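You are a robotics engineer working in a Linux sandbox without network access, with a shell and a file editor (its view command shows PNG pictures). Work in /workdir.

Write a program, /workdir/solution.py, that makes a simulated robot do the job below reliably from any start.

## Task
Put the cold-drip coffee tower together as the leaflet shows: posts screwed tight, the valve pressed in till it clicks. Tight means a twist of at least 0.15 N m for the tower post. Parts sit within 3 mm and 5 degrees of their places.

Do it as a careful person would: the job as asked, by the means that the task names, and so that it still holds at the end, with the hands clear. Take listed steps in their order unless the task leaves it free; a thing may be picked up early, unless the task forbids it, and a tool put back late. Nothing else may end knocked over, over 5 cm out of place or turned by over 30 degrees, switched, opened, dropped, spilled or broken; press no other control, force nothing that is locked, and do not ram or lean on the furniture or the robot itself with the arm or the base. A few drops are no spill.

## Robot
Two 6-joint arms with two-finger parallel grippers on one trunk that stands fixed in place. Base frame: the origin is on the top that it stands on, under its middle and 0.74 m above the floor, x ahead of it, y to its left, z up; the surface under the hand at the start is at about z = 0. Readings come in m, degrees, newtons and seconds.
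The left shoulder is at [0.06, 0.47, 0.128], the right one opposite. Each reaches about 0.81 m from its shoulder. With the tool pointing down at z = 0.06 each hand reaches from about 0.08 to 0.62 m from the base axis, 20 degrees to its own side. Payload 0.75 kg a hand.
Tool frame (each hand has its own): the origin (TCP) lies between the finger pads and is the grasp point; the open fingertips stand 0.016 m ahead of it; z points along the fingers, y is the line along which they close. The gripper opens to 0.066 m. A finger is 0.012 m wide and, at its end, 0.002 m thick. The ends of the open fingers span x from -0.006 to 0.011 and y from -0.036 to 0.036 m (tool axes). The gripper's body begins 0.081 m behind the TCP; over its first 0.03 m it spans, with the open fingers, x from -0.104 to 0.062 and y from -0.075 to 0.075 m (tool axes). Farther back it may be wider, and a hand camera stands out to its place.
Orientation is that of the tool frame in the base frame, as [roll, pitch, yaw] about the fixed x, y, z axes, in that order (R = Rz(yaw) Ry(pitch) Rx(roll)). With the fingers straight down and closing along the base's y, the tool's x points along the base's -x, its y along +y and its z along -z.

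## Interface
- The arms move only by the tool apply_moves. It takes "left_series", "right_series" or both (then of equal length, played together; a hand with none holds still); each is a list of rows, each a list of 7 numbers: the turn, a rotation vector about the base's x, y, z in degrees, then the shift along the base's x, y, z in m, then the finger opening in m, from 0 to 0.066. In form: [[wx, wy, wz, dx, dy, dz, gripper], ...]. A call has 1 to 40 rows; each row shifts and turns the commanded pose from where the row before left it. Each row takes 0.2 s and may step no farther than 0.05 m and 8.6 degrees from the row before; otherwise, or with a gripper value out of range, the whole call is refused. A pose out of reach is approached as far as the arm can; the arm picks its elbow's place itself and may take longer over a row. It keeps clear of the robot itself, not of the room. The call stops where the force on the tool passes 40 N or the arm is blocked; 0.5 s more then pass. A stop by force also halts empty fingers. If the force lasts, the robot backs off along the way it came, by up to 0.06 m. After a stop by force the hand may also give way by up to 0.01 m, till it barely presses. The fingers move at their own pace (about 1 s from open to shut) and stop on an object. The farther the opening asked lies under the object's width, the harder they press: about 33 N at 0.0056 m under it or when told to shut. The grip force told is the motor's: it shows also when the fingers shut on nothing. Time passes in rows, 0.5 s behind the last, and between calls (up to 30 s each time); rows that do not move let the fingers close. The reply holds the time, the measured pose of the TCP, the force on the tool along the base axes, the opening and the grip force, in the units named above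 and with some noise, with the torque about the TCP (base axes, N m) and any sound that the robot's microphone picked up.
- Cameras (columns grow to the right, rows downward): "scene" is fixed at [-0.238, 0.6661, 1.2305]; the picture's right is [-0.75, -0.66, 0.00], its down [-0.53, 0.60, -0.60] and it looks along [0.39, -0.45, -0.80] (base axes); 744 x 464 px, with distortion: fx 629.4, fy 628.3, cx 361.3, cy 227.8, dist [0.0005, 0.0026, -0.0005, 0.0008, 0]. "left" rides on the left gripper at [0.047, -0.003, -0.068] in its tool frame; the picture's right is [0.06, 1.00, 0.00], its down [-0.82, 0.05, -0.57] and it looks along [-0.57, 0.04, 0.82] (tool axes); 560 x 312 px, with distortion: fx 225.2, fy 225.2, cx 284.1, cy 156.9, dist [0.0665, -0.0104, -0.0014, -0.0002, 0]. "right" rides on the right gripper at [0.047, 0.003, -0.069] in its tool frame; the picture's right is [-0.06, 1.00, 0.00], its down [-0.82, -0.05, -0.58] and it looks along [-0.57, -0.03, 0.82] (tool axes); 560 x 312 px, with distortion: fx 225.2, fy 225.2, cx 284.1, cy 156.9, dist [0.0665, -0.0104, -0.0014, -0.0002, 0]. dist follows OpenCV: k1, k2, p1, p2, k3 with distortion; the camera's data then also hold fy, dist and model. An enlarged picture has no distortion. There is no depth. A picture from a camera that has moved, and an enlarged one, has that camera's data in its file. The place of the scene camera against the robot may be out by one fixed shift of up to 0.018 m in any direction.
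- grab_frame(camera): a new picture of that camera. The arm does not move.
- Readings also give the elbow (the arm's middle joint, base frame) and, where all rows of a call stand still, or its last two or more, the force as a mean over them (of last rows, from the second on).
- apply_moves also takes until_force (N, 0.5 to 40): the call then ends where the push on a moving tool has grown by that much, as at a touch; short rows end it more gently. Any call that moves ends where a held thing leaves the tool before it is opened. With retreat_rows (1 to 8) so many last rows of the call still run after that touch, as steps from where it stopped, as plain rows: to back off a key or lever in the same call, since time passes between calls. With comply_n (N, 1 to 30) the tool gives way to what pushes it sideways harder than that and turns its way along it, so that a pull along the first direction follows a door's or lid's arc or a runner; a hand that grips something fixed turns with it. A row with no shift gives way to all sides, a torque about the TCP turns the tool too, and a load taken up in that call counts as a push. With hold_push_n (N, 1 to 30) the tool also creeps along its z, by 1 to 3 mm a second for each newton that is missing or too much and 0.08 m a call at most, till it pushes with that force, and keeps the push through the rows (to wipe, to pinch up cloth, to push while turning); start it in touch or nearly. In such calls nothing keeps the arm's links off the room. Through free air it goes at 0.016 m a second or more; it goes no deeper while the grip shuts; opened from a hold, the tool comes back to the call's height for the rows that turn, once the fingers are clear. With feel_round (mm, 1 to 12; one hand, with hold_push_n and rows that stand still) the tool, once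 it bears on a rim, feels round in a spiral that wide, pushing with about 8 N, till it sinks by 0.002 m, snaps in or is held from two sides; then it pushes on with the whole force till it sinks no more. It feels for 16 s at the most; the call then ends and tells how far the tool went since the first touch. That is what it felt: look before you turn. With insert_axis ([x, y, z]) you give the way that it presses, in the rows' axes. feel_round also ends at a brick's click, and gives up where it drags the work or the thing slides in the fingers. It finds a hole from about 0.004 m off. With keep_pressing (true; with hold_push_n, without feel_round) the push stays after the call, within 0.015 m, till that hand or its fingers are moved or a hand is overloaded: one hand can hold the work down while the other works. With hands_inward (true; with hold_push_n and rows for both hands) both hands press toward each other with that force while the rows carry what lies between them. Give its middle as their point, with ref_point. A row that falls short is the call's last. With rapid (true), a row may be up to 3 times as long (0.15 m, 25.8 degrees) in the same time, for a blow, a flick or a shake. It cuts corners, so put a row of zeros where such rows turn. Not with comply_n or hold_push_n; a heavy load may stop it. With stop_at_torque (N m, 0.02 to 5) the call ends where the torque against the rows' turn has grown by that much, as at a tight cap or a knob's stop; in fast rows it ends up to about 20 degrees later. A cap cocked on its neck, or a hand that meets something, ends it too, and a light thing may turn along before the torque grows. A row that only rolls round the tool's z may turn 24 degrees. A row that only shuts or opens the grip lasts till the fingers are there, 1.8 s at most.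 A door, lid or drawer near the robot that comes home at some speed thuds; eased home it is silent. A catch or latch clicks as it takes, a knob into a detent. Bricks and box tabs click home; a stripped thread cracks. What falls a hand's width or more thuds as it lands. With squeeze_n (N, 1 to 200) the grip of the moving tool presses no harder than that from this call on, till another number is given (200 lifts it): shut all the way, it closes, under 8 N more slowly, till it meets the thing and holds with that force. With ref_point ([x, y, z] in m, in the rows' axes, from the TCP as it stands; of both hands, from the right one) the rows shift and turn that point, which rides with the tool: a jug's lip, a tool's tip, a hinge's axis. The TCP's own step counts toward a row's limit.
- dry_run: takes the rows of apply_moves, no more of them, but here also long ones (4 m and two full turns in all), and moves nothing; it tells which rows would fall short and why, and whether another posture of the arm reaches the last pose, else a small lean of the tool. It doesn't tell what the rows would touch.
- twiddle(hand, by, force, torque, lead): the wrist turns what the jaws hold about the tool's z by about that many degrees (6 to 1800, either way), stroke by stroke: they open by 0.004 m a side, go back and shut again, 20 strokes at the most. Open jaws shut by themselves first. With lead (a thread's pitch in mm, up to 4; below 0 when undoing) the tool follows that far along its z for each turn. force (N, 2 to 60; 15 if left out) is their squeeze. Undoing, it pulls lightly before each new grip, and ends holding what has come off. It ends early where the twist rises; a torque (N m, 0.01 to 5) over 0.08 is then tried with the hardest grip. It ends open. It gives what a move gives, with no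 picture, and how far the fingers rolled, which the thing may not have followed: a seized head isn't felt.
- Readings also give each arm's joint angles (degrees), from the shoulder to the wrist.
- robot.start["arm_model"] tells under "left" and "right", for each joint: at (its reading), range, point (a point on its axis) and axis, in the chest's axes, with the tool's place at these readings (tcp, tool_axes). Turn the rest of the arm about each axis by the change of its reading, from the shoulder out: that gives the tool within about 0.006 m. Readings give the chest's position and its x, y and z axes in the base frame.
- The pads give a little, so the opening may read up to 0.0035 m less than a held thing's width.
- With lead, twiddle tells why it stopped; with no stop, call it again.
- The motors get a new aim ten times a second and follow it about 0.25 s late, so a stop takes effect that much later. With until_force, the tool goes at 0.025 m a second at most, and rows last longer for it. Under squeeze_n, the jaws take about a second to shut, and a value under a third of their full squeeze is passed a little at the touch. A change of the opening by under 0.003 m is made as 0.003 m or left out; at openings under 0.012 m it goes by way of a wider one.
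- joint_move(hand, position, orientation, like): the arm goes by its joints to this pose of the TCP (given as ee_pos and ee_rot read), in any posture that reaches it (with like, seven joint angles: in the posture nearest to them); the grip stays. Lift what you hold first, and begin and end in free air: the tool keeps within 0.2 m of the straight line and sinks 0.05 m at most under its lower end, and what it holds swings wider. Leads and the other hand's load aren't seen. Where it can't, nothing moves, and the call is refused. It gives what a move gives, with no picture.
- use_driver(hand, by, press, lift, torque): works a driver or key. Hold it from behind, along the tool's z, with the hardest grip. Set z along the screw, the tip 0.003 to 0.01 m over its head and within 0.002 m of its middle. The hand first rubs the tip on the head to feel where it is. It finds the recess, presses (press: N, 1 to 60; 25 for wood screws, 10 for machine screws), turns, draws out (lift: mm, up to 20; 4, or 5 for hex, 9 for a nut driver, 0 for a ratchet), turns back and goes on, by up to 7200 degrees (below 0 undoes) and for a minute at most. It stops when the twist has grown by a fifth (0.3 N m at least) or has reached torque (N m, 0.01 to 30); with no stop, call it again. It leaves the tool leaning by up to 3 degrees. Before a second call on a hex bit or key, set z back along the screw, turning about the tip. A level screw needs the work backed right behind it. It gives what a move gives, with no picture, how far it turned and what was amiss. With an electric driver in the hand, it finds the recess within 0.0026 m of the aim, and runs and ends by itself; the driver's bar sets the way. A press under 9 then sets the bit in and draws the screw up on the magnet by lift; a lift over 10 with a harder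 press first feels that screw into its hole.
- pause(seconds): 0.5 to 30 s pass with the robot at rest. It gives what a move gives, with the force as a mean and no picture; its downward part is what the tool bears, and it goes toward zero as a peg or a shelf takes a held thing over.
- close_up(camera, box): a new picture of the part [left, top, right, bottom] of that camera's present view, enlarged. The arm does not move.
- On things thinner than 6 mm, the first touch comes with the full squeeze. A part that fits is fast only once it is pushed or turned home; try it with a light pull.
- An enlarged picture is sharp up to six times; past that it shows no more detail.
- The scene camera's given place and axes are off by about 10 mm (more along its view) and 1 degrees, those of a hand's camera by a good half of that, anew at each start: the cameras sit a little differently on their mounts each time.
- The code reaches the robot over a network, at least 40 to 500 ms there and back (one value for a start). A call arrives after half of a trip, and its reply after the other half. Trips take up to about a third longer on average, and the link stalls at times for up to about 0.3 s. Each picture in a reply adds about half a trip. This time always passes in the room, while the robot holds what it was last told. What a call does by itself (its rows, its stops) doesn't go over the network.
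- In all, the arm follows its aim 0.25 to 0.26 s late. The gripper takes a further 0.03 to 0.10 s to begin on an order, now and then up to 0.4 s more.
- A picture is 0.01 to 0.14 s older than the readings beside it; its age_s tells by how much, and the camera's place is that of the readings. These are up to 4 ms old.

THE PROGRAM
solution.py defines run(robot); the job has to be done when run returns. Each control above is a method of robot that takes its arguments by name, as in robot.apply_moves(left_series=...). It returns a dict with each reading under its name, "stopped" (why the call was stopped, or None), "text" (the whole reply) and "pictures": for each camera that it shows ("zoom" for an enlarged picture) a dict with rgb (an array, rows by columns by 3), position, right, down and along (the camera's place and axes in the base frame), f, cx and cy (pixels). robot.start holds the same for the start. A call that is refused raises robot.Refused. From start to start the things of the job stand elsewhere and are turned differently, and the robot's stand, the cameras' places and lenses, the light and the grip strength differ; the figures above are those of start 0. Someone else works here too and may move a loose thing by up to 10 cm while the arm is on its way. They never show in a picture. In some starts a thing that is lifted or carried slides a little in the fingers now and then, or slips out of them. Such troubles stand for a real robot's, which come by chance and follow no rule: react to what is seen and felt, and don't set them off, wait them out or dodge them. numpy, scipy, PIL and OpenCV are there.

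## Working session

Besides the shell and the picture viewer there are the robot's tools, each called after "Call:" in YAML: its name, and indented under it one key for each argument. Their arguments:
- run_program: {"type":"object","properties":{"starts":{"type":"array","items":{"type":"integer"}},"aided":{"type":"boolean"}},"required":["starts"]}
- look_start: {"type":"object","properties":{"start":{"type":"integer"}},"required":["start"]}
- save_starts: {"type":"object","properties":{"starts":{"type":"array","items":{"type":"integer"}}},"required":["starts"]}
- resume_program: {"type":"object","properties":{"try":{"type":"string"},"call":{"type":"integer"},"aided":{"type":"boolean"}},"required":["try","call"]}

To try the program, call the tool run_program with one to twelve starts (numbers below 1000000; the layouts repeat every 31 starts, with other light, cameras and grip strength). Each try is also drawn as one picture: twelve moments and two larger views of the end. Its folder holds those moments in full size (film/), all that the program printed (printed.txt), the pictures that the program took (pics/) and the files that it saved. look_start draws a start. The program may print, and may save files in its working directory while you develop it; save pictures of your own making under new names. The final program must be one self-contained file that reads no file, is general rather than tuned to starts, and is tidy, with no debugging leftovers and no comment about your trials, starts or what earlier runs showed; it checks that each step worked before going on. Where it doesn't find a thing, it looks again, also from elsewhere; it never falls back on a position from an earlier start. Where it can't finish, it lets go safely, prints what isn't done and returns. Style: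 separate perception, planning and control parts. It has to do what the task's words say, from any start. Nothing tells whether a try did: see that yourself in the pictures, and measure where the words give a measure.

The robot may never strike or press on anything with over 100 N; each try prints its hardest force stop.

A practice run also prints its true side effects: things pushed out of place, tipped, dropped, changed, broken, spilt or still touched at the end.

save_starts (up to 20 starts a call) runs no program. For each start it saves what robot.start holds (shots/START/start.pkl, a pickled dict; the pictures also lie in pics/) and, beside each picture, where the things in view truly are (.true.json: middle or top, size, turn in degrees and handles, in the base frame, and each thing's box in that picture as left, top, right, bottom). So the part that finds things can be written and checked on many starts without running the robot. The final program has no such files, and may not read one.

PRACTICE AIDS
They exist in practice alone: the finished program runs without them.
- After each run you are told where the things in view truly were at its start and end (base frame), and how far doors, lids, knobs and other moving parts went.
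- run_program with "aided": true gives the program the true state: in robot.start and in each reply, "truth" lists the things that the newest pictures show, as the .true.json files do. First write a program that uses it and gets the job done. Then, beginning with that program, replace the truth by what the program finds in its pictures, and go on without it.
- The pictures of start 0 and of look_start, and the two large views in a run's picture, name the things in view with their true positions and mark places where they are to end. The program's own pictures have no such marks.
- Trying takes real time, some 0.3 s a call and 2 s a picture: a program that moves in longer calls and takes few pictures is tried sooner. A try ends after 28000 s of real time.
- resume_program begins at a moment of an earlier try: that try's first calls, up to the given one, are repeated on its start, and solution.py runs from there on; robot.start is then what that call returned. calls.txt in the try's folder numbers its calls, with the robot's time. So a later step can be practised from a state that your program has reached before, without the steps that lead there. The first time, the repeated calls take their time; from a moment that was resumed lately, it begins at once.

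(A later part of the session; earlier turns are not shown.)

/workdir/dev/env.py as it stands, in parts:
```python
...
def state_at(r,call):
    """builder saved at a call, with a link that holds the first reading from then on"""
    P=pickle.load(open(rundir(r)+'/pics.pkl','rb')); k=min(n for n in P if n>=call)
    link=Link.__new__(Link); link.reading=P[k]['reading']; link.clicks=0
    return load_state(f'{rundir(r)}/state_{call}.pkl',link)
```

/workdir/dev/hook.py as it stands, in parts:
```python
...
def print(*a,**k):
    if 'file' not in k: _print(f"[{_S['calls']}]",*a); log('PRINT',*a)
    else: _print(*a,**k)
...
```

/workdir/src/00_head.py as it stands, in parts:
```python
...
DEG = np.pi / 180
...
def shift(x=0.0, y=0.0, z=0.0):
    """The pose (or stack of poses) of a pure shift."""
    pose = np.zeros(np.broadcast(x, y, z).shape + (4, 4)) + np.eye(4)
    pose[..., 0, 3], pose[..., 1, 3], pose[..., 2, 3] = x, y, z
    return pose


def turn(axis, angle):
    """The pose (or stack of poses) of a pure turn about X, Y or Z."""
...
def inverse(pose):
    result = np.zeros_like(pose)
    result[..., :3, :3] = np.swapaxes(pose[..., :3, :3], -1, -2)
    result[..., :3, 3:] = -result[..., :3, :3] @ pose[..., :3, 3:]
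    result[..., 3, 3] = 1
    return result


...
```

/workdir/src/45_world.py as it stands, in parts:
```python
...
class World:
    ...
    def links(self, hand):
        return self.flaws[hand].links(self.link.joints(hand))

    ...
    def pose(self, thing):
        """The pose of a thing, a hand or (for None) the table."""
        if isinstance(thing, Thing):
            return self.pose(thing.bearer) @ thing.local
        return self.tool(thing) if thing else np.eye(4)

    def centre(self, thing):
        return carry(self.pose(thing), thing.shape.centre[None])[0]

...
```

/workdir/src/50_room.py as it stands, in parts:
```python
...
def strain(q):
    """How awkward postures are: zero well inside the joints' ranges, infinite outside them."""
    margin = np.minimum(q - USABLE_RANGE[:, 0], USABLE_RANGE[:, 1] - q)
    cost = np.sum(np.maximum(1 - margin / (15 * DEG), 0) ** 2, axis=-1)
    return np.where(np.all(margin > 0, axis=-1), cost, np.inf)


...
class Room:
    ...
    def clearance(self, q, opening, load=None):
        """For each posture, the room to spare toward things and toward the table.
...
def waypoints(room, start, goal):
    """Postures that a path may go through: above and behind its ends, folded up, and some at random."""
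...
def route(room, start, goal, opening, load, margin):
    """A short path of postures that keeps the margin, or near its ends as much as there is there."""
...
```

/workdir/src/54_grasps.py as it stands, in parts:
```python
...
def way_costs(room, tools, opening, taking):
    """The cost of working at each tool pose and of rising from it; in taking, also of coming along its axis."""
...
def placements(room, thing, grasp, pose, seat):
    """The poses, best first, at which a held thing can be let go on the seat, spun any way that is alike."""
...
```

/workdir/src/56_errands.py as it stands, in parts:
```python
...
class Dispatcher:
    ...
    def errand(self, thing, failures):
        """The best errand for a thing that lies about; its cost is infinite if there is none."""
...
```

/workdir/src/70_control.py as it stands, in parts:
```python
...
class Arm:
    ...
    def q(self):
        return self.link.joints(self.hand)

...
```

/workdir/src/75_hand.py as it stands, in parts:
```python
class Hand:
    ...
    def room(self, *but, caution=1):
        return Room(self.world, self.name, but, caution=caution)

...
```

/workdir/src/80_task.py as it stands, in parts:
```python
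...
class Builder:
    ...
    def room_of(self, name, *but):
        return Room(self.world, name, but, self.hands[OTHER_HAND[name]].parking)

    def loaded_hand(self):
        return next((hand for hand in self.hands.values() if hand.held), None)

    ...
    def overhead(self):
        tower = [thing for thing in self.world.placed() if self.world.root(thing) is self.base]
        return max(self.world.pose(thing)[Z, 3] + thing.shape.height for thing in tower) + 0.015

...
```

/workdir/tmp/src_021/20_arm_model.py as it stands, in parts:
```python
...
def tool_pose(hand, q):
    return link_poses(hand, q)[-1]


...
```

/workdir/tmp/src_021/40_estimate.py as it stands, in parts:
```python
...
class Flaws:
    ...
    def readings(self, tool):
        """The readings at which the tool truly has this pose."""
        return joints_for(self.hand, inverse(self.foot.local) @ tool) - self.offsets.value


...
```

```bash
cd /workdir && cat dev/hook.py dev/env.py dev/mk.sh dev/sum.sh dev/ed.py dev/sh.py; grep -n -A22 Traceback runs/023_start3/log.txt | cut -c1-200 | head -60
```

```text
# ---------------- development hook (not part of the final program)
import pickle,time,io,os,traceback,sys
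np.set_printoptions(precision=1,suppress=True,linewidth=200)
_T0=time.time(); _LOG=open('log.txt','w'); _S=dict(calls=0,clock=0,truth={},shots=0,world=None,rec=[],tcall=0,pics={})
def log(*a): print(f"[{_S['calls']} {_S['clock']:.0f}s {time.time()-_T0:.0f}]",*a,file=_LOG,flush=True)
_N={'coffee tower base':BASE,'coffee carafe':CARAFE,'carafe funnel':FUNNEL,'dark tower shelf':DARK_SHELF,'pale tower shelf':PALE_SHELF,'grounds cup':CUP,'filter stone':STONE,'sprinkler dish':DISH,'water flask':FLASK,'flask lid':LID,'tower post':POST,'drip valve':VALVE}
_call=Link.call
def _c(self,control,**k):
    t=time.time(); _S['calls']+=1
    r=_call(self,control,**k); _S['tcall']+=time.time()-t
    _S['clock']=r.get('clock',_S['clock'])
    if r.get('truth'):
        _S['truth']=r['truth']; tr=_S.setdefault('tr',{}); w=_S['world']
        held=[t.shape for t in w.things if t.bearer in HANDS] if w else []
        for t in r['truth']:
            if 'centre' not in t: continue
            c=np.array(t['centre']); L=tr.setdefault(t['name'],[]); nmax=3 if t['name']=='tower post' else 1
            d=[length(c-x) for x in L]
            if not L or (len(L)<nmax and min(d)>.02): L.append(c); continue
            k=int(np.argmin(d))
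            if nmax>1 and min(d)>.003:
                seen=[np.array(u['centre']) for u in r['truth'] if u['name']==t['name']]; free=[j for j in range(len(L)) if min(length(L[j]-x) for x in seen)>.003]
                if free: k=min(free,key=lambda j:d[j])
            if d[k]>.003:
                if _N.get(t['name']) not in held: log('MOVED',t['name'],L[k]*1000,'->',c*1000,'tilt',t.get('tilt'),'yaw',t.get('yaw'))
                L[k]=c
    extra=[l for l in r['text'].split('\n') if l and not l.startswith(('clock','left','right','chest'))] if control!='close_up' else []
    if 'out of reach' in r['text']: extra=[r['text'][:400]]
    if r['stopped'] or extra: log('   REPLY',control,r['stopped'],extra)
    return r
Link.call=_c
_cmd=Arm.command
def _cm(self,aims,**o):
    try: _cmd(self,aims,**o)
    finally:
        r=self.link.reading; h=self.hand
        _S['rec'].append(dict(call=_S['calls'],hand=h,aim=self.aim.copy(),q=self.q.copy(),sides=self.sides.copy(),rows=len(aims),grip=self.grip,opening=self.opening,force=r[h+'_force'],torque=r[h+'_ft_torque'],gf=r[h+'_grasp_force'],corr=self.lag.correction.copy()))
Arm.command=_cm
def _terr(w,t):
    c=carry(w.pose(t),t.shape.centre[None])[0]; e=[(length(c-u['centre']),u) for u in _S['truth'] if _N.get(u['name']) is t.shape]
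    if not e: return ''
    u=min(e,key=lambda x:x[0])[1]; return f"err{(c-u['centre'])*1000} tilt {tilt_of(w.pose(t))/DEG:.1f}/{u['tilt']}"
_ms=match_shape
def match_shape(*a):
    m=_ms(*a); _S['match']=m; _S['args']=a; return m
_ob=World._observe
def _o(self,shot,thing):
    _S['match']=None; _S['misfit']=None; v=_ob(self,shot,thing); m=_S['match']
    if m is not None and shot.n in _S['pics']:
        a=_S['args']; _S['pics'][shot.n]['obs'].append(dict(shape=a[1].name,guess=a[2],spread=a[3],blockers=[(s.name,T) for s,T in a[4]],pose=m.pose,verdict=v,held=thing.bearer in HANDS,support=m.support))
    if m is not None: shot.__dict__.setdefault('notes',[]).append((thing.shape,m.pose,v,f"{thing.shape.name[:6]}:{ {True:'Y',False:'N',None:'?'}[v]} {m.support:.2f}/{m.share:.2f}"+(f"/{_S['misfit']:.0f}" if _S['misfit'] is not None else '')))
    return v
World._observe=_o
_add=Estimate.add
def _a(self,s,limit):
    r=_add(self,s,limit); _S['misfit']=s.misfit; return r
Estimate.add=_a
def _draw(w,shot):
    notes=shot.__dict__.get('notes',[]); v=shot.view; k=1 if v.size[0]>700 else 1.5
    im=cv2.resize(v.rgb[:,:,::-1],None,fx=k,fy=k,interpolation=cv2.INTER_CUBIC)
    for s,T,ok,_ in notes:
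        e,_=visible_edges(v,s,T,[],6)
        for u in v.project(carry(T,e.points)): cv2.circle(im,tuple(int(round(a*8)) for a in (u+.5)*k-.5),6,{True:(0,255,0),False:(0,0,255),None:(255,0,255)}[ok],-1,cv2.LINE_AA,3)
    cv2.imwrite(f"v{shot.n:03d}_{shot.name}.jpg",im)
_sh=World._shot
def _s(self,name,pic):
    s=_sh(self,name,pic); s.n=_S['calls']; _S['world']=self
    _S['pics'][s.n]=dict(name=name,pic={**pic,'rgb':cv2.imencode('.png',pic['rgb'])[1]},white=s.view.white,reading={k:v for k,v in self.link.reading.items() if k!='pictures'},truth=_S['truth'],obs=[])
    return s
World._shot=_s
_rv=World.review
def _r(self,shot,first=()):
    n=len(shot.__dict__.get('notes',[])); t=time.time(); v=_rv(self,shot,first)
    log('   shot',shot.name,f'f{shot.view.focal:.0f} {time.time()-t:.1f}s',', '.join(x[3] for x in shot.__dict__.get('notes',[])[n:]),'|',*[_terr(self,t) for t in list(first)[:1]]); _draw(self,shot); return v
World.review=_r
_of=World.observe_fingers
def _f(self,shot):
    _S['misfit']=None; v=_of(self,shot); m=_S['match']; log('   fingers',v,m and round(m.support,2),_S['misfit'] and round(_S['misfit'])); return v
World.observe_fingers=_f
def _wrap(cls,name,after=None,before=None):
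    f=getattr(cls,name)
    def g(self,*a,**k):
        if before: before(self,*a,**k)
        r=f(self,*a,**k)
        if after: after(self,r,*a,**k)
        return r
    setattr(cls,name,g)
def _things(w):
    for t in w.things: log('     ',t.shape.name,carry(w.pose(t),t.shape.centre[None])[0]*1000 if w.root(t).known else 'LOST',_terr(w,t) if w.root(t).known else '')
_wrap(World,'find',lambda w,r,*a,**k:log('find; lost:',[t.shape.name for t in w.lost()]))
_wrap(World,'disown',before=lambda w,t:log('DISOWN',t.shape.name))
def _tb(): return [(*t['centre'][:2],t['yaw']) for t in _S['truth'] if t['name']=='coffee tower base']
def _gl(h,r,tool,speed=0,free=True):
    e=nudge_between(tool,h.tool); R=h.world.link.reading; log('      glide','' if free else 'touch',e[:3]*1000,e[3:]/DEG,'F',R[h.name+'_force'],'T',R[h.name+'_ft_torque'],'z %.1f'%(h.tool[2,3]*1000))
_wrap(Hand,'glide',_gl)
_wrap(Hand,'travel',lambda h,r,q,*a:log('      travel',h.name,q/DEG,'err',(tool_pose(h.name,h.arm.q)-tool_pose(h.name,q))[:3,3]*1000))
_wrap(Hand,'take',lambda h,r,t,g:log('  taken, opening',h.arm.opening),lambda h,t,g:log('  take',h.name,t.shape.name,g.pinch.height,g.pinch.at,'lean',g.lean,'yaw',g.yaw))
def _ins(h,r,*a):
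    e=nudge_between(inverse(h.grasp.tool)@shift(*h.grasp.point),h.held.local@shift(*h.grasp.point),h.held.shape.round); log('  in hand',e[:3]*1000,e[3:]/DEG)
_wrap(Hand,'inspect',_ins)
_wrap(Hand,'lower',lambda h,r,g,*a:log('  lowered to %.1f'%(h.height_over(g)*1000)))
_wrap(Hand,'swing',lambda h,r,ax,a:log('      swing %.0f twist %.3f'%(a/DEG,h.arm.twist),'base',_tb(),'F',h.world.link.reading[h.name+'_force'],'off',(inverse(ax)@h.tool@shift(z=.008))[:3,3]*1000))
_wrap(Hand,'screw',before=lambda h,p,k,*a:log('  screw',h.name,'entry',k.entry.lean,'pinch',k.grasp.pinch.height,'lean',k.grasp.lean,'back %.0f sweep %.0f'%(k.back/DEG,k.sweep/DEG)))
_wrap(Hand,'press',before=lambda h,t,p,T:log('  press',h.name,'slant %.0f'%(180-tilt_of(T)/DEG)))
_wrap(Builder,'screw',before=lambda b,t,*a:save_state(b,'screw'))
_wrap(Builder,'press',before=lambda b,t:save_state(b,'press'))
_wrap(Arm,'set_grip',lambda a,r,o,**k:log('      grip',round(o*1000,1),'->',a.opening*1000,a.link.reading[a.hand+'_grasp_force']))
class _P(pickle.Pickler):
    def persistent_id(s,o):
        if isinstance(o,Link): return 'link'
        if isinstance(o,(type,Shape)):
            for k,v in globals().items():
                if v is o and (isinstance(o,Shape) or o.__module__==Link.__module__): return k
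def save_state(b,tag):
    buf=io.BytesIO(); _P(buf).dump(b); open(f"state_{_S['calls']}.pkl",'wb').write(buf.getvalue()); log('STATE',tag)
def load_state(path,link):
    class U(pickle.Unpickler):
        def persistent_load(s,k): return link if k=='link' else globals()[k]
    _S['calls']=int(path.split('_')[-1][:-4]); return U(io.BytesIO(path_bytes(path))).load()
def path_bytes(p): return open(p,'rb').read()
def _sv(b,r,*a):
    w=b.world; _S['truth']=w.link.robot.start.get('truth',[]); _things(w)
    for h in HANDS: log(h,'offsets',w.flaws[h].offsets.value/DEG,'foot',w.flaws[h].foot.unknown.value*1000,'cam',w.cameras[h].unknown.value*1000)
_wrap(Scout,'survey',_sv)
_wrap(Builder,'recover',before=lambda b,step:save_state(b,'recover'))
_wrap(Scout,'search',lambda s,r:log('search done; missing',[t.shape.name for t in s.missing()]) if _S.pop('srch',0) else 0,lambda s:(log('SEARCH',[t.shape.name for t in s.missing()]),_S.update(srch=1)) if s.missing() else 0)
_wrap(World,'lose',before=lambda w,t:log('LOSE',t.shape.name))
def _ck(b,r,t,seat,*a):
    e=nudge_between(seat.pose(b.world),b.world.pose(t),t.shape.round) if t.known else np.zeros(6); log('  CHECK',t.shape.name,r,e[:3]*1000,e[3:]/DEG)
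_wrap(Builder,'check',_ck)
_wrap(Arm,'strain_toward',lambda a,r,q:log('      strain',(tool_pose(a.hand,a.q)-tool_pose(a.hand,q))[:3,3]*1000,a.link.reading[a.hand+'_force']))
def _tk(seat,r,w,t,drop=0):
    e=nudge_between(seat.pose(w),w.pose(t),t.shape.round); log('   takes',r,e[:3]*1000,e[3:]/DEG,'drop',drop)
_wrap(Seat,'takes',_tk)
_wrap(Dispatcher,'errand',lambda d,e,*a:log('  errand %.1f'%e.cost,e.hand,e.grasp.lean,'direct' if e.seat.support else f'RELAY {e.seat.local[:2,3]}'))
_wrap(Hand,'put_down',before=lambda h,r:log('  PUT DOWN',r.local[:2,3]*1000))
_print=print
def print(*a,**k):
    if 'file' not in k: _print(f"[{_S['calls']}]",*a); log('PRINT',*a)
    else: _print(*a,**k)
_wrap(Builder,'install',before=lambda b,step:save_state(b,f'step {STEPS.index(step)} {step.shape.name}'))
_run=run
def run(robot):
    try: (globals().get('dev_run') or _run)(robot)
    except Exception: log(traceback.format_exc()); print(traceback.format_exc()[-700:])
    finally:
        pickle.dump(_S['rec'],open('rec.pkl','wb')); pickle.dump(_S['pics'],open('pics.pkl','wb')); print(f"real {time.time()-_T0:.0f}s, in calls {_S['tcall']:.0f}s, calls {_S['calls']}, cwd {os.getcwd()}")
import os; os.environ["OMP_NUM_THREADS"]=os.environ["OPENBLAS_NUM_THREADS"]="1"
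import sys,pickle,glob,time,os
for _f in sorted(glob.glob('/workdir/src/*.py')): exec(compile(open(_f).read(),_f,'exec'))
np.set_printoptions(precision=2,suppress=True,linewidth=170)
NAMES={'coffee tower base':BASE,'coffee carafe':CARAFE,'carafe funnel':FUNNEL,'dark tower shelf':DARK_SHELF,'pale tower shelf':PALE_SHELF,'grounds cup':CUP,'filter stone':STONE,'sprinkler dish':DISH,'water flask':FLASK,'flask lid':LID,'tower post':POST,'drip valve':VALVE}
def truth_pose(t):
    s=NAMES[t['name']]; return shift(*t['centre'])@turn(Z,t['yaw']*DEG)@shift(*-s.centre)
def cam_pose(c):
    U,_,V=np.linalg.svd(np.stack([c['right'],c['down'],c['along']],1)); return frame(U@V,c['position'])
def overlay(view,items,k=2,blockers=(),gap=4):
    im=cv2.resize(view.rgb[:,:,::-1],None,fx=k,fy=k,interpolation=cv2.INTER_CUBIC) if k!=1 else view.rgb[:,:,::-1].copy()
    for it in items:
        s,T=it[:2]; col=it[2] if len(it)>2 else (255,0,255)
        e,_=visible_edges(view,s,T,[b for b in blockers if b[1] is not T],gap/k)
        for u in view.project(carry(T,e.points)): cv2.circle(im,tuple(int(round(a*8)) for a in (u+.5)*k-.5),7,col,-1,cv2.LINE_AA,3)
    return im
def sheet(ims,cols,path='/workdir/tmp/a.png',w=None):
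    if w: ims=[cv2.resize(i,(w,int(i.shape[0]*w/i.shape[1])),interpolation=cv2.INTER_AREA) for i in ims]
    H=max(i.shape[0] for i in ims); W=max(i.shape[1] for i in ims); ims=[np.pad(i,((0,H-i.shape[0]),(0,W-i.shape[1]),(0,0))) for i in ims]; ims+=[ims[0]*0]*(-len(ims)%cols)
    cv2.imwrite(path,np.vstack([np.hstack(ims[i:i+cols]) for i in range(0,len(ims),cols)]))
def label(im,t,y=14):
    cv2.putText(im,str(t),(3,y),cv2.FONT_HERSHEY_SIMPLEX,0.5,(0,0,0),3,cv2.LINE_AA); cv2.putText(im,str(t),(3,y),cv2.FONT_HERSHEY_SIMPLEX,0.5,(0,255,255),1,cv2.LINE_AA); return im
SURVEYS=sorted(glob.glob('/workdir/runs/01[01]_start*'),key=lambda r:int(r.split('start')[1]))
def zooms(run):
    L=pickle.load(open(f'/workdir/runs/{run}/log.pkl','rb')); out=[]; last=None
    for tag,r,cmd in L:
        if 'clock' in r: last=r
        if 'zoom' in r['pictures']: out.append(dict(tag=tag,pic=r['pictures']['zoom'],reading=last,truth=r.get('truth')))
    return out
def bright(rgb,g=0.55): return (255*(rgb/255.)**g).astype(np.uint8)
def tool_of(reading,hand): return frame(Rotation.from_euler('xyz',reading[hand+'_ee_rot'],degrees=True).as_matrix(),reading[hand+'_ee_pos'])
def survey(n):
    r=[r for r in SURVEYS if r.endswith('start%d'%n)][0]; return r,pickle.load(open(r+'/log.pkl','rb'))
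FLAT=np.full((64**3,len(MATERIALS)),76,np.uint8)
def survey_views(n):
    r,d=survey(n); b=pickle.load(open('/workdir/tmp/boot2.pkl','rb'))[r]
    vs=[View(mosaic([l['pic'] for l in d['log'] if l['tag']=='tile']))]+[View(l['pic']) for l in d['log'] if l['camera']!='scene']
    usual={}
    for v,(h,C,B) in zip(vs,b['views']): v.cam=C; v.hand=h; v.balance(C,usual.get(h,v.white)); usual[h]=v.white
    return vs,d,b
SHAPES={s.name:s for s in [*NAMES.values(),LEAFLET,RACK,BLOCK,TRUNK,ARM_FOOT,*LINKS,GRIPPER_BODY,*fingers(.066)]}; SHAPES['x']=finger_roots(66.)
STARTS=[0,2,4,5,6,8,10,11,16]
def crop(v,s,g,W=270):
    u=v.project(carry(g,s.skin)); c=(u.min(0)+u.max(0))/2; r=np.ptp(u,axis=0).max()*.62; k=W/(2*r); M=np.array([[k,0,-k*(c[0]-r)],[0,k,-k*(c[1]-r)]])
    return View(dict(rgb=cv2.warpAffine(v.rgb,M,(W,W),flags=cv2.INTER_CUBIC),f=v.focal*k,cx=k*v.centre[0]+M[0,2],cy=k*v.centre[1]+M[1,2]))
def rundir(r): return sorted(glob.glob(f'/workdir/runs/{r}*'))[0]
def load_state(path,link=None):
    class U(pickle.Unpickler):
        def persistent_load(s,k): return link if k=='link' else globals()[k]
    return U(open(path,'rb')).load()
def load_pics(r):
    P=pickle.load(open(rundir(r)+'/pics.pkl','rb'))
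    for p in P.values(): p['pic']['rgb']=cv2.imdecode(p['pic']['rgb'],1)
    return P
def view_of(p):
    v=View(p['pic']); v.white=p['white']; return v
def blockers_of(p,o):
    ops=[p['reading'][h+'_gripper_width'] for h in HANDS if True]; out=[]; k={'fingers':0,'finger roots':0}
    for n,T in o['blockers']:
        if n in k: out.append((fingers(ops[k[n]])[n!='fingers'],T)); k[n]+=1
        else: out.append((SHAPES[n],T))
    return out
def state_at(r,call):
    """builder saved at a call, with a link that holds the first reading from then on"""
    P=pickle.load(open(rundir(r)+'/pics.pkl','rb')); k=min(n for n in P if n>=call)
    link=Link.__new__(Link); link.reading=P[k]['reading']; link.clicks=0
    return load_state(f'{rundir(r)}/state_{call}.pkl',link)
#!/bin/bash
# mk.sh [extra dev files...] : development build; mk.sh final : clean build
cd /workdir
if [ "$1" = final ]; then python3 dev/join.py > solution.py; else (python3 dev/join.py; cat dev/hook.py "$@") > solution.py; fi
python3 -m py_compile solution.py && wc -l solution.py
#!/bin/bash
# sum.sh RUN : the unusual lines of each try's log
for d in /workdir/runs/$1*; do echo "== $(basename $d)"; grep -E "REPLY|takes False|RELAY|LOSE|SEARCH|search done|PRINT|PUT|Traceback|CHECK.*False|DISOWN|MOVED" $d/log.txt | grep -v -E "heard: snap|tower is built" | python3 -c "
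import sys,re
for l in sys.stdin:
    m=re.search(r'MOVED.*\[(.*?)\] -> \[(.*?)\]',l)
    if m:
        a,b=[[float(x) for x in g.split()] for g in m.groups()]
        if sum((x-y)**2 for x,y in zip(a,b))**.5<9: continue
    print(re.sub(r' \d+s \d+\]',']',re.sub(' +',' ',l.rstrip()))[:${2:-150}])
"; done
def sub(f,a,b):
    f='/workdir/'+f; s=open(f).read(); assert s.count(a)==1,(f,s.count(a),a); open(f,'w').write(s.replace(a,b))
def cut(f,a,b,new):
    """replace from the start of a up to (not including) b"""
    f='/workdir/'+f; s=open(f).read(); i=s.index(a); j=s.index(b,i+1) if b else len(s); open(f,'w').write(s[:i]+new+s[j:])
import sys,glob,cv2,numpy as np
run=sorted(glob.glob(f'/workdir/runs/{sys.argv[1]}*'))[0]; cols=int(sys.argv[2]); ims=[]
for a in sys.argv[3:]:
    raw=a.endswith('r'); n=int(a.rstrip('r'))
    f=glob.glob(f'{run}/v{n:03d}_*.jpg')[0]; im=cv2.imread(f); w=1500//cols
    im=cv2.resize(im,(w,int(im.shape[0]*w/im.shape[1])),interpolation=cv2.INTER_AREA); cv2.putText(im,a,(4,16),0,.55,(0,255,255),2); ims.append(im)
H=max(i.shape[0] for i in ims); ims=[np.pad(i,((0,H-i.shape[0]),(0,0),(0,0))) for i in ims]; ims+=[ims[0]*0]*(-len(ims)%cols)
cv2.imwrite('/workdir/tmp/a.png',np.vstack([np.hstack(ims[i:i+cols]) for i in range(0,len(ims),cols)]))
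915:[742 1285s 1198] Traceback (most recent call last):
916-  File "solution.py", line 2838, in run
917-    try: (globals().get('dev_run') or _run)(robot)
918-         ~~~~~~~~~~~~~~~~~~~~~~~~~~~~~~~~~~^^^^^^^
919-  File "solution.py", line 2690, in run
920-    work()
921-    ~~~~^^
922-  File "solution.py", line 2525, in build
923-    self.install(step)
924-    ~~~~~~~~~~~~^^^^^^
925-  File "solution.py", line 2778, in g
926-    r=f(self,*a,**k)
927-  File "solution.py", line 2536, in install
928-    if self.is_placed(step) or self.place(step):
929-                               ~~~~~~~~~~^^^^^^
930-  File "solution.py", line 2574, in place
931-    hand.insert(seat, hand.bring(seat, self.overhead()))
932-                      ~~~~~~~~~~^^^^^^^^^^^^^^^^^^^^^^^
933-  File "solution.py", line 2261, in bring
934-    self.travel_to(tools[np.argmax(strain(self.flaws.readings(tools)) < 1)])
935-    ~~~~~~~~~~~~~~^^^^^^^^^^^^^^^^^^^^^^^^^^^^^^^^^^^^^^^^^^^^^^^^^^^^^^^^^^
936-  File "solution.py", line 2104, in travel_to
937-    self.travel(self.flaws.readings(tool))
```

```bash
cd /workdir && cat src/12_parts.py src/14_furniture.py; /usr/bin/env python3 dev/tturn.py 023
```

```text
STUDS = [(-72, 0), (72, 0), (0, 62)]
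THREAD = 4 * 2 * np.pi      # 5 mm of an M8 thread


def shelf(name, wood, middle):
    body = [(sx * x, sy * y) for x, y in ((35, 28), (88, 18)) for sx in (-1, 1) for sy in (-1, 1)]
    return Shape(name, [prism(wood, body, (0, 12), rounded=5), box(wood, (-16, 16), (28, 78), (0, 12), rounded=5),
                        *middle, *(spot(PLAIN, 4.6, 12.02, at) for at in STUDS)])


def bowl(name, material, hollow):
    return Shape(name, [Lathe(material, [(0, 0), (21.3, 0), (22.8, 1.5), (22.8, 7), (29, 7), (29, 20), *hollow])])


BASE = Shape("base", [
    box(SLATE, (-95, 95), (-53, 80), (0, 24), rounded=4),
    Lathe(BRASS, [(42, 24), (45, 24), (45, 30), (42, 30), (42, 24)]),
    *(Lathe(WALNUT, [(0, 24), (11, 24), (11, 124), (4, 124, BRASS), (4, 145), (3, 146), (0, 146)], at) for at in STUDS)])
CARAFE = Shape("carafe", [Lathe(GLASS, [(0, 0), (41, 0), (41, 37.5), (27, 57), (27, 72), (25, 72), (25, 56),
                                        (39, 37), (39, 5), (0, 5)])])
FUNNEL = bowl("funnel", BLACK, [(4.5, 12.8), (4.5, 1), (0, 1)])
DARK_SHELF = shelf("dark shelf", WALNUT, [spot(PLAIN, 20, 12.02)])
POST = Shape("post", [Lathe(BRASS, [(0, 0), (11, 0), (11, 14, WALNUT), (11, 86), (4, 86, BRASS), (4, 99),
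                                    (3, 100), (0, 100)])], WALNUT)
CUP = Shape("cup", [Lathe(GLASS, [(0, 0), (17.5, 0), (19, 1.5), (19, 18), (27, 18), (27, 74), (25, 74),
                                  (25, 21.5), (17, 21.5), (17, 3), (0, 3)])])
STONE = Shape("filter stone", [Lathe(CLAY, [(0, 0), (23, 0), (23, 5), (3, 5, PLAIN), (3, 30), (6, 30, STEEL),
                                            (6, 43), (0, 43)])])
DISH = bowl("sprinkler dish", STEEL, [(0, 12)])
PALE_SHELF = shelf("pale shelf", MAPLE, [spot(BRASS, 27, 12.02), spot(PLAIN, 12.8, 12.04)])
VALVE = Shape("valve", [Lathe(BRASS, [(0, 0), (2, 0), (5, 8), (5, 12), (11.3, 12), (12.5, 13.2), (12.5, 24), (24, 24),
                                      (24, 40), (16.8, 40), (16.8, 29), (0, 29)])])
FLASK = Shape("flask", [Lathe(GLASS, [(0, 0), (14.3, 0), (15.8, 1.5), (15.8, 11.5), (34, 11.5), (38, 16), (38.4, 43.5),
                                      (36.5, 53.5), (32, 59), (27, 64.5), (27, 80), (25, 80), (25, 64), (34.5, 52.5),
                                      (36.4, 43.5), (36, 17), (33, 13), (13.5, 13), (13.5, 2), (0, 2)])])
LID = Shape("lid", [Lathe(WALNUT, [(0, 0), (20, 0), (22.8, 3), (22.8, 8), (28, 8), (28, 12.2), (27.2, 13),
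                                   (9, 13, BRASS), (9, 27.2), (7.7, 28.5), (0, 28.5)])])




def printed(material, xs, heights, layer):
    """A patch on the leaflet's leaning face."""
    corners = [(x, -97 + 0.574 * z - lift, z) for x in xs for z in heights for lift in (0.1 * layer, 0)]
    return Hull(material, corners, painted=True)


LEAFLET = Shape("leaflet", [
    Hull(PLAIN, [(x, y, z) for x in (-210, 210) for y, z in ((-97, 0), (55, 265), (58, 263), (-93, 0))]),
    printed(BLACK, (92, 190), (14, 73), 1), printed(MAPLE, (96, 186), (25, 49), 2),
    printed(PLAIN, (121, 161), (14, 73), 3)], BLACK)
RACK = Shape("rack", [box(OAK, (-130, 130), (-57, 57), (0, 4)),
                      *(box(OAK, (x - 23, x + 23), (y - 4.5, y + 4.5), (4, 12))
                        for x, y in ((102, 0), (43, -46), (43, 46), (-40, 0), (-97, -46), (-97, 46)))])
BLOCK = Shape("block", [box(OAK, (-30, 30), (-85, 85), (0, 26)),
                        spot(PLAIN, 17, 26.02, (0, 50)), spot(PLAIN, 13.5, 26.02, (0, -50))])
WORK_AREA = np.array([[-0.04, -0.56], [0.74, 0.54]])
023_start1 lean 0: over 3/3.1 peak 0.34 | lean 25: over 4/4.0 peak 0.28 | lean 0: over 5/5.0 peak 0.29
023_start2 lean 0: over 5/4.9 peak 0.34 | lean 0: over 5/4.9 peak 0.33 | lean 0: over 5/5.0 peak 0.33
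023_start3 lean 15: over 3/3.3 peak 0.24 | lean 25: over 5/5.0 peak 0.23 | lean 15: over 4/4.0 peak 0.31
023_start4 lean 0: over 3/3.0 peak 0.28 | lean 0: over 5/5.0 peak 0.30 | lean 0: over 5/5.0 peak 0.32
```

```bash
cd /workdir && sed -n 890,960p runs/023_start3/log.txt | cut -c1-220
```

```text
[726 1254s 1179]    shot scene f3745 0.1s cup:Y 0.86/0.55/3, dark s:N 0.51/0.58, post:Y 0.89/0.91/11, post:Y 0.81/0.90/8, post:Y 0.90/0.34/0, funnel:? 0.84/0.15, carafe:? 0.79/0.04 | err[-2.8  6.5  0.5] tilt 0.3/0
[726 1254s 1179]    takes True [ 0.3  1.  -0.1] [ 0. -0.  0.] drop 0
[726 1254s 1179]   CHECK cup True [ 0.4  0.9 -0.1] [ 0. -0.  0.]
[726 1254s 1179] STATE step 7 filter stone
[726 1254s 1179]   errand 4.7 left -30 direct
[727 1263s 1183]       travel right [-15. -52. 150.   0.  45.   0.] err [ 1.7 -1.5  8.4]
[727 1263s 1183]   take left filter stone 38.5 (0, 0) lean -30 yaw 165
[728 1264s 1184]       grip 26.0 -> 25.6 0.0
[729 1271s 1188]       travel left [-85.5  30.9  66.8  28.   74.6 101.9] err [ 0.3  2.2 -5.2]
[730 1271s 1188]    shot left f716 0.1s filter:Y 0.85/1.00/18 | err[-2.2  5.  -0.4] tilt 0.1/0
[730 1271s 1188]    fingers True 0.87 2
[731 1273s 1190]       glide  [-0.   2.  -2.7] [ 0.7  0.  -0.2] F [-0.4, -2.0, 2.4] T [0.16, 0.06, 0.08] z 84.2
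[732 1274s 1190]       glide  [ 1.  -1.8  2.9] [-0.4 -0.   0.1] F [-0.7, 2.5, -2.6] T [-0.12, -0.01, -0.09] z 89.8
[733 1276s 1191]       glide  [ 0.3  0.5 -1.3] [ 0.   0.1 -0.1] F [1.0, -7.0, 0.3] T [0.14, -0.06, 0.12] z 85.6
[734 1276s 1191]    shot left f959 0.1s filter:Y 0.88/0.97/3 | err[-2.1  5.4 -0.5] tilt 0.0/0
[735 1278s 1192]       glide  [ 1.   1.5 -1.3] [0.2 0.3 0.3] F [-1.1, 7.3, 0.7] T [0.05, 0.05, 0.06] z 60.4
[736 1278s 1193]       glide  [-0.7 -0.7 -0.2] [-0.1 -0.1 -0.2] F [-1.2, 5.2, -0.6] T [-0.16, 0.06, -0.08] z 61.6
[737 1280s 1194]       glide  [-1.1 -0.3 -0.4] [ 0.1  0.  -0.3] F [-0.3, -1.5, -1.2] T [-0.14, -0.04, -0.09] z 61.4
[738 1281s 1194]       glide  [-0.6  0.   1.8] [-0.1 -0.   0.1] F [1.1, -4.1, -2.5] T [-0.15, 0.06, -0.05] z 63.6
[739 1282s 1195]       glide touch [ 1.  -1.2  1.6] [-0.3  0.   0. ] F [-1.2, 2.3, 1.8] T [0.18, 0.05, 0.09] z 49.5
[740 1284s 1196]       grip 0 -> 10.3 32.9
[740 1284s 1196]   taken, opening 0.0103
[741 1285s 1198]       glide  [ 0.2 -0.6 -1.2] [0.1 0.  0.1] F [0.0, 0.0, -4.1] T [-0.12, -0.02, -0.07] z 88.3
[742 1285s 1198]    shot left f810 0.1s filter:Y 0.96/0.63/0 | err[-2.7  5.   1.4] tilt 0.4/0
[742 1285s 1198]   in hand [-1.4 -0.1 -0.2] [ 0.  -0.3  0. ]
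[742 1285s 1198] Traceback (most recent call last):
  File "solution.py", line 2838, in run
    try: (globals().get('dev_run') or _run)(robot)
         ~~~~~~~~~~~~~~~~~~~~~~~~~~~~~~~~~~^^^^^^^
  File "solution.py", line 2690, in run
    work()
    ~~~~^^
  File "solution.py", line 2525, in build
    self.install(step)
    ~~~~~~~~~~~~^^^^^^
  File "solution.py", line 2778, in g
    r=f(self,*a,**k)
  File "solution.py", line 2536, in install
    if self.is_placed(step) or self.place(step):
                               ~~~~~~~~~~^^^^^^
  File "solution.py", line 2574, in place
    hand.insert(seat, hand.bring(seat, self.overhead()))
                      ~~~~~~~~~~^^^^^^^^^^^^^^^^^^^^^^^
  File "solution.py", line 2261, in bring
    self.travel_to(tools[np.argmax(strain(self.flaws.readings(tools)) < 1)])
    ~~~~~~~~~~~~~~^^^^^^^^^^^^^^^^^^^^^^^^^^^^^^^^^^^^^^^^^^^^^^^^^^^^^^^^^^
  File "solution.py", line 2104, in travel_to
    self.travel(self.flaws.readings(tool))
    ~~~~~~~~~~~^^^^^^^^^^^^^^^^^^^^^^^^^^^
  File "solution.py", line 2778, in g
    r=f(self,*a,**k)
  File "solution.py", line 2101, in travel
    self.arm.follow(route(self.room(), self.arm.q, q, self.arm.opening, load, margin), 0.2)
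                    ~~~~~^^^^^^^^^^^^^^^^^^^^^^^^^^^^^^^^^^^^^^^^^^^^^^^^^^^^^^^^^^^^
  File "solution.py", line 1564, in route
    _, before = csgraph.dijkstra(lengths, indices=0, return_predecessors=True)
                ~~~~~~~~~~~~~~~~^^^^^^^^^^^^^^^^^^^^^^^^^^^^^^^^^^^^^^^^^^^^^^
  File "scipy/sparse/csgraph/_shortest_path.pyx", line 634, in scipy.sparse.csgraph._shortest_path.dijkstra
ValueError: indices out of range 0...N

[742 1285s 1198] PRINT el(self.flaws.readings(tool))
    ~~~~~~~~~~~^^^^^^^^^^^^^^^^^^^^^^^^^^^
  File "solution.py", line 2778, in g
    r=f(self,*a,**k)
  File "solution.py", line 2101, in travel
    self.arm.follow(route(self.room(), self.arm.q, q, self.arm.opening, load, margin), 0.2)
                    ~~~~~^^^^^^^^^^^^^^^^^^^^^^^^^^^^^^^^^^^^^^^^^^^^^^^^^^^^^^^^^^^^
  File "solution.py", line 1564, in route
    _, before = csgraph.dijkstra(lengths, indices=0, return_predecessors=True)
                ~~~~~~~~~~~~~~~~^^^^^^^^^^^^^^^^^^^^^^^^^^^^^^^^^^^^^^^^^^^^^^
  File "scipy/sparse/csgraph/_shortest_path.pyx", line 634, in scipy.sparse.csgraph._shortest_path.dijkstra
```

```bash
cd /workdir && grep -E "^\[(7[0-9]|8[0-4]|35[0-9]|36[0-9]|50[0-9]|51[0-2]) " runs/023_start4/log.txt | cut -c1-220
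```

```text
[70 171s 175]       glide  [ 0.4 -0.3 -0.3] [ 0.1  0.1 -0.1] F [-1.4, 3.8, -1.2] T [-0.19, -0.09, 0.04] z 40.9
[71 173s 176]       glide touch [ 0.3 -0.3  1.1] [ 0.2  0.1 -0.1] F [-0.6, -0.6, 3.5] T [0.15, 0.0, -0.02] z 26.3
[72 174s 177]       grip 0 -> 56.2 32.7
[72 174s 177]   taken, opening 0.0562
[73 176s 179]       glide  [-0.5  0.4 -0.6] [0.5 0.1 0.3] F [-0.2, 0.0, -4.7] T [-0.15, -0.04, 0.01] z 65.6
[74 176s 179]    shot left f449 0.1s funnel:Y 0.85/0.94/0 | err[4.2 0.8 0.7] tilt 0.9/1
[74 176s 179]   in hand [ 0.5 -0.   0. ] [ 0.1 -0.1 -0. ]
[75 179s 183]       travel left [ -56.2   20.2   70.5   -1.7   90.4 -122.9] err [-1.  -2.4  0.4]
[76 179s 184]    shot left f446 0.2s funnel:Y 0.79/0.94/2, base:? 0.76/0.16, dark s:? 0.66/0.14, carafe:? 0.85/0.17, cup:Y 0.70/0.43/8 | err[ 2.1 -1.6  1.3] tilt 0.3/0
[76 179s 184]   in hand [ 0.5 -0.2 -0.1] [ 0.  -0.1 -0. ]
[77 181s 185]       glide  [ 1.3  0.6 -0.9] [0.2 0.2 0.5] F [4.6, -6.5, 1.5] T [0.1, -0.02, 0.02] z 185.3
[78 183s 187]       glide  [-0.2  1.7  0.4] [ 0.1  0.  -0.2] F [2.0, -1.6, 1.8] T [0.14, 0.08, -0.02] z 129.0
[79 183s 188]    shot left f446 0.3s funnel:N 0.35/0.94, base:? 0.76/0.15, carafe:? 0.87/0.18, cup:? 0.60/0.13 | err[ 1.8 -2.2  1.1] tilt 0.4/0
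[80 183s 191]    shot scene f3572 0.1s base:? 0.86/0.04, post:Y 0.87/0.47/2 | err[ 1.8 -2.2  1.1] tilt 0.4/0
[80 183s 191] PRINT funnel: the funnel can't be made out in the hand
[80 183s 191] STATE recover
[81 187s 192]       grip 0 -> 56.2 33.3
[82 189s 195]       glide  [ 0.4 -0.6 -0.2] [-0.2  0.1  0.2] F [-1.1, -0.3, -3.8] T [-0.12, -0.06, -0.02] z 178.6
[350 589s 573]       glide  [1.4 0.5 0.4] [ 0.1 -0.2 -0.2] F [-2.9, -2.9, 1.3] T [-0.03, 0.05, 0.09] z 92.7
[351 590s 573]       glide  [-1.3 -0.1 -2. ] [0.1 0.1 0.1] F [2.8, 3.3, -1.1] T [-0.01, -0.1, -0.1] z 90.4
[352 591s 574]       glide  [-0.6  1.2  1. ] [0.2 0.1 0.2] F [-1.1, -0.1, -3.9] T [0.06, -0.1, -0.1] z 93.4
[353 592s 574]       glide  [-0.3 -0.1  0.1] [-0.1  0.1 -0.1] F [4.8, 5.1, -1.0] T [0.02, 0.08, 0.09] z 92.4
[354 594s 575]       glide touch [0.1 0.6 0.5] [ 0.1  0.1 -0. ] F [-4.8, -5.7, 0.5] T [-0.04, 0.05, 0.07] z 80.6
[355 595s 576]       grip 0 -> 20.299999999999997 32.3
[355 595s 576]   taken, opening 0.0203
[356 596s 577]       glide  [-0.8 -0.6 -0.3] [-0.1 -0.1  0.1] F [-0.5, 0.9, -4.2] T [0.11, -0.1, -0.07] z 120.3
[357 596s 578]    shot right f1031 0.1s post:Y 0.84/0.97/1 | err[ 0.9 -2.5 -0.4] tilt 0.3/0
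[357 596s 578]   in hand [-0.6  0.3  0.1] [0.2 0.2 0.2]
[357 596s 578] PRINT post: the post can't be set down as it is held
[357 596s 578] STATE recover
[358 598s 579]       grip 0 -> 20.299999999999997 32.9
[359 600s 581]       glide  [ 0.2 -0.1  0.4] [-0.1 -0.   0.1] F [0.6, 0.4, -4.2] T [0.09, -0.1, -0.07] z 171.4
[363 600s 585]    shot scene f1185 1.0s base:Y 0.73/0.48/1, dark s:Y 0.89/0.72/3, pale s:Y 0.98/0.64/0, post:Y 0.91/0.91/9, post:Y 0.92/0.91/5, post:Y 0.84/0.74/1, filter:Y 0.90/1.00/4, valve:Y 0.89/0.81/1, funnel:Y 0.89
[363 600s 585] PRINT post: the post can't be set down as it is held
[363 600s 585] STATE recover
[364 604s 587]       grip 0 -> 20.299999999999997 33.8
[365 606s 589]       glide  [0.3 0.  0.4] [-0.1 -0.  -0. ] F [0.2, 0.7, -4.7] T [0.09, -0.09, -0.1] z 223.7
[369 606s 592]    shot scene f1185 1.0s base:Y 0.72/0.48/0, dark s:Y 0.90/0.73/2, pale s:Y 0.97/0.64/0, post:Y 0.90/0.91/6, post:Y 0.91/0.91/2, post:Y 0.86/0.71/6, filter:Y 0.90/1.00/4, valve:Y 0.88/0.82/1, funnel:Y 0.90
[369 606s 596]   PUT DOWN [130. 200.]
[500 808s 777]       grip 66.0 -> 65.9 0.0
[501 812s 780]       travel left [-44.2  47.9  30.7  -1.8 102.5 -74.9] err [0.5 0.4 1.3]
[502 812s 780]    shot left f530 0.1s cup:Y 0.92/1.00/6, valve:Y 0.91/0.47/8 | err[ 2.4 -3.4  0.1] tilt 0.0/0
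[502 812s 780]    fingers True 0.81 1
[503 815s 781]       glide  [-0.  -0.  -0.5] [0.1 0.1 0.1] F [10.4, -9.8, 2.4] T [0.15, 0.08, 0.0] z 117.6
[504 815s 782]    shot left f538 0.1s cup:Y 0.90/1.00/4 | err[ 2.4 -3.3  0.1] tilt 0.0/0
[505 817s 783]       glide  [-0.3  0.4  0.7] [ 0.1  0.2 -0.1] F [8.4, -9.9, 2.3] T [0.17, 0.12, 0.0] z 89.8
[506 819s 784]       glide touch [ 0.   0.7 -0.9] [-0.2  0.  -0.2] F [0.9, -1.9, 2.4] T [0.15, 0.13, 0.0] z 72.2
[507 820s 785]       grip 0 -> 52.6 33.0
[507 820s 785]   taken, opening 0.0526
[508 822s 787]       glide  [-0.7 -0.2 -1.8] [-0.2  0.1 -0.1] F [-8.6, 9.6, -3.2] T [-0.13, -0.12, 0.05] z 110.2
[509 822s 787]    shot left f380 0.2s cup:Y 0.93/0.99/1, valve:Y 0.91/0.63/4 | err[ 2.3 -3.4  0.9] tilt 0.4/0
[509 822s 787]   in hand [ 0.4 -0.2 -1.8] [ 0.  -0.1 -0. ]
[509 822s 791] PRINT cup: the cup can't be set down as it is held
[509 822s 791] STATE recover
[510 827s 794]       grip 0 -> 52.6 33.0
[511 830s 796]       glide  [ 0.8 -0.3 -0.2] [-0.  0.  0.] F [-9.0, 9.0, -3.5] T [-0.1, -0.16, 0.0] z 148.5
```

```bash
cd /workdir && grep -E "errand|take |STATE" runs/023_start4/log.txt | sed -n 1,60p | cut -c1-120 | grep -E "^\[(3[0-9][0-9]|49[0-9]|5[01][0-9]) "; cat > tmp/t1.py <<'E'
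exec(open('/workdir/dev/env.py').read())
for call,stepi in ((357,4),(509,6)):
    b=state_at('023_start4',call); w=b.world; h=b.loaded_hand(); seat=b.errand.seat; th=h.held
    print(call,h.name,h.grasp, 'done',len(b.done))
    for c in (1,0.4):
        g=placements(h.room(caution=c),th,h.grasp,seat.pose(w),seat); print(' caution',c,len(g))
    for goal in g[:4]:
        heights = np.linspace(max(b.overhead() - goal[Z, 3], seat.depth + 0.02), seat.depth + 0.01, 8)
        tools = shift(z=heights) @ goal @ inverse(th.local); q=h.flaws.readings(tools)
        k=np.argmax(strain(q)<1)
        print('  ',strain(q),k,q[k]/DEG, np.array(h.room().clearance(q[k:k+1],h.arm.opening,(th.shape,th.local))).ravel()*1000)
        try: t=time.time(); print('   route',len(route(h.room(),h.arm.q,q[k],h.arm.opening,(th.shape,th.local),.02)))
        except Trouble as e: print('   ',e,time.time()-t)
    print(' start',h.arm.q/DEG,np.array(h.room().clearance(h.arm.q[None],h.arm.opening,(th.shape,th.local))).ravel()*1000)
E
python3 tmp/t1.py
```

```text
[342 572s 563] STATE step 5 post
[342 572s 564]   errand 4.4 right -40 direct
[343 577s 566]   take right post 74 (0, 0) lean -40 yaw 270
[357 596s 578] STATE recover
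[363 600s 585] STATE recover
[388 639s 621] STATE recover
[394 648s 630]   errand 0.1 left 0 direct
[394 648s 630]   take left post 74 (0, 0) lean 0 yaw 0
[499 805s 776] STATE step 6 cup
[499 805s 776]   errand 0.4 left 0 direct
[499 805s 776]   take left cup 64 (0, 0) lean 0 yaw 30
[509 822s 791] STATE recover
357 right Grasp(pinch=Pinch(height=74, width=22, reach=8, at=(0, 0), yaws=(0, 15, 30, 45, 60, 75, 90, 105, 120, 135, 150, 165, 180, 195, 210, 225, 240, 255, 270, 285, 300, 315, 330, 345), cost=0.0, on_pad=0), lean=-40, yaw=270) done 5
 caution 1 0
 caution 0.4 0
 start [ 47.86  11.43 105.46  41.4   36.45 116.19] [29.94 39.56]
509 left Grasp(pinch=Pinch(height=64, width=54, reach=7, at=(0, 0), yaws=(0, 15, 30, 45, 60, 75, 90, 105, 120, 135, 150, 165, 180, 195, 210, 225, 240, 255, 270, 285, 300, 315, 330, 345), cost=0.0, on_pad=2), lean=0, yaw=30) done 6
 caution 1 17
 caution 0.4 22
   [ inf 1.83 0.49 0.09 0.   0.   0.   0.  ] 2 [-56.21  26.53  39.51  -1.89 115.01 -22.55] [30.2 40. ]
    the left arm has no free path 0.5832695960998535
   [ inf 1.39 0.36 0.07 0.   0.   0.   0.  ] 2 [ -56.01   25.41   41.38   -1.97  114.18 -102.39] [30.2 40. ]
    the left arm has no free path 0.581411600112915
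   [ inf 1.55 0.4  0.08 0.   0.   0.   0.  ] 2 [-56.68  25.86  40.64  -1.79 114.47  77.02] [30.2 40. ]
    the left arm has no free path 0.5961136817932129
   [ inf 1.3  0.41 0.17 0.12 0.12 0.12 0.12] 2 [-56.48  24.77  42.45  -1.87 113.67 157.18] [30.2 40. ]
    the left arm has no free path 0.5741310119628906
 start [-43.94  45.21  42.42  -2.36  93.24 -74.35] [16.31 38.81]
```

```bash
cd /workdir && cat > tmp/t1.py <<'E'
exec(open('/workdir/dev/env.py').read())
b=state_at('023_start4',357); w=b.world; h=b.loaded_hand(); seat=b.errand.seat; th=h.held
pose=seat.pose(w); spins=np.arange(0,360,10)*DEG
for name,room in (('now',h.room(caution=.4)),('planned',b.room_of(h.name,th))):
  for loc in (th.local,inverse(h.grasp.tool)):
    for tw in (0,seat.twist):
        tools=pose@turn(Z,spins)@turn(Z,-tw)@inverse(loc); c=way_costs(room,tools,h.grasp.release,False)
        print(name,tw/DEG,{int(round(s/DEG)):round(x,1) for s,x in zip(spins,c) if np.isfinite(x)})
b=state_at('023_start4',509); w=b.world; h=b.loaded_hand(); seat=b.errand.seat; th=h.held; load=(th.shape,th.local)
goal=np.array([-56.21,26.53,39.51,-1.89,115.01,-22.55])*DEG; room=h.room()
n=waypoints(room,h.arm.q,goal); c=np.minimum(*room.clearance(n,h.arm.opening,load))
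for q,x in list(zip(n,c))[:26]: print(q/DEG,round(x*1000),tool_pose(h.name,q)[:3,3]*1000)
for m in (.02,.012,.008,.004):
    try: print(m,len(route(room,h.arm.q,goal,h.arm.opening,load,m)))
    except Trouble as e: print(m,e)
print(w.centre(b.base), w.links('right')[-1][:3,3])
E
python3 tmp/t1.py
```

```text
now 0.0 {30: np.float64(1.1), 40: np.float64(1.0), 70: np.float64(1.5), 80: np.float64(1.0)}
now 29.999999999999996 {60: np.float64(1.1), 70: np.float64(1.0), 100: np.float64(1.5), 110: np.float64(1.0)}
now 0.0 {30: np.float64(1.1), 40: np.float64(1.0), 70: np.float64(1.6), 80: np.float64(1.0)}
now 29.999999999999996 {60: np.float64(1.1), 70: np.float64(1.0), 100: np.float64(1.6), 110: np.float64(1.0)}
planned 0.0 {30: np.float64(1.1), 40: np.float64(1.2), 70: np.float64(1.5), 80: np.float64(1.0)}
planned 29.999999999999996 {60: np.float64(1.1), 70: np.float64(1.2), 100: np.float64(1.5), 110: np.float64(1.0)}
planned 0.0 {30: np.float64(1.1), 40: np.float64(1.2), 70: np.float64(1.6), 80: np.float64(1.0)}
planned 29.999999999999996 {60: np.float64(1.1), 70: np.float64(1.2), 100: np.float64(1.6), 110: np.float64(1.0)}
[-43.94  45.21  42.42  -2.36  93.24 -74.35] 16 [451.5  81.4 110. ]
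[-56.21  26.53  39.51  -1.89 115.01 -22.55] 30 [309.61  86.27 292.06]
[-43.94  47.55  30.33  -2.36 102.99 -74.42] 19 [451.74  81.31 150.04]
[-43.94  35.21  42.42  -2.36  93.24 -74.35] 27 [447.72  85.05 206.05]
[-43.94  23.21  42.42  -2.36  93.24 -74.35] 40 [427.43 104.59 317.93]
[-43.94   9.21  42.42  -2.36  93.24 -74.35] 40 [383.26 147.15 437.63]
[-56.21  16.53  39.51  -1.89 115.01 -22.55] 40 [289.89 115.73 369.06]
[-56.21   4.53  39.51  -1.89 115.01 -22.55] 40 [256.89 165.05 451.59]
[-56.21  -9.47  39.51  -1.89 115.01 -22.55] 40 [207.36 239.07 529.78]
[-43.94 -35.   110.     0.    70.   -74.35] 40 [262.37 275.01 321.96]
[-50.07 -35.   110.     0.    70.   -48.45] 40 [240.37 254.49 321.96]
[-56.21 -35.   110.     0.    70.   -22.55] 40 [216.29 236.44 321.96]
[-43.94 -35.    85.     0.    70.   -74.35] 40 [261.25 276.09 500.89]
[-50.07 -35.    85.     0.    70.   -48.45] 40 [239.36 255.69 500.89]
[-56.21 -35.    85.     0.    70.   -22.55] 40 [215.43 237.74 500.89]
[-43.94 -10.    60.     0.    85.   -74.35] 40 [331.9  208.02 485.41]
[-50.07 -10.    60.     0.    85.   -48.45] 40 [302.33 180.45 485.41]
[-56.21 -10.    60.     0.    85.   -22.55] 40 [269.99 156.21 485.41]
[-52.72 -16.53  56.2    4.94  97.51 -75.89] 40 [254.3  242.87 517.44]
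[-27.54 -42.98  89.22  10.84  71.13 -83.27] 40 [281.01 394.85 506.22]
[-61.13 -40.49 112.64 -12.12  67.49 -50.36] 40 [153.59 220.02 338.52]
[-49.72  19.11  43.77  -9.74 113.45 -13.14] 36 [316.34 119.6  331.79]
[-58.44  35.15  50.3  -17.82  97.98 -69.19] 1 [274.23   5.69 172.88]
[-49.89  27.15  39.32  16.65 109.08 -66.75] 40 [408.85 139.82 295.65]
[-70.38  -9.38  68.2   12.05  77.59 -52.48] 40 [233.35 104.99 448.  ]
[-59.78 -42.94  96.22   0.59  94.03 -72.08] 40 [156.17 308.96 399.49]
0.02 the left arm has no free path
0.012 3
0.008 3
0.004 3
[0.32 0.08 0.07] [ 0.27 -0.53  0.16]
```

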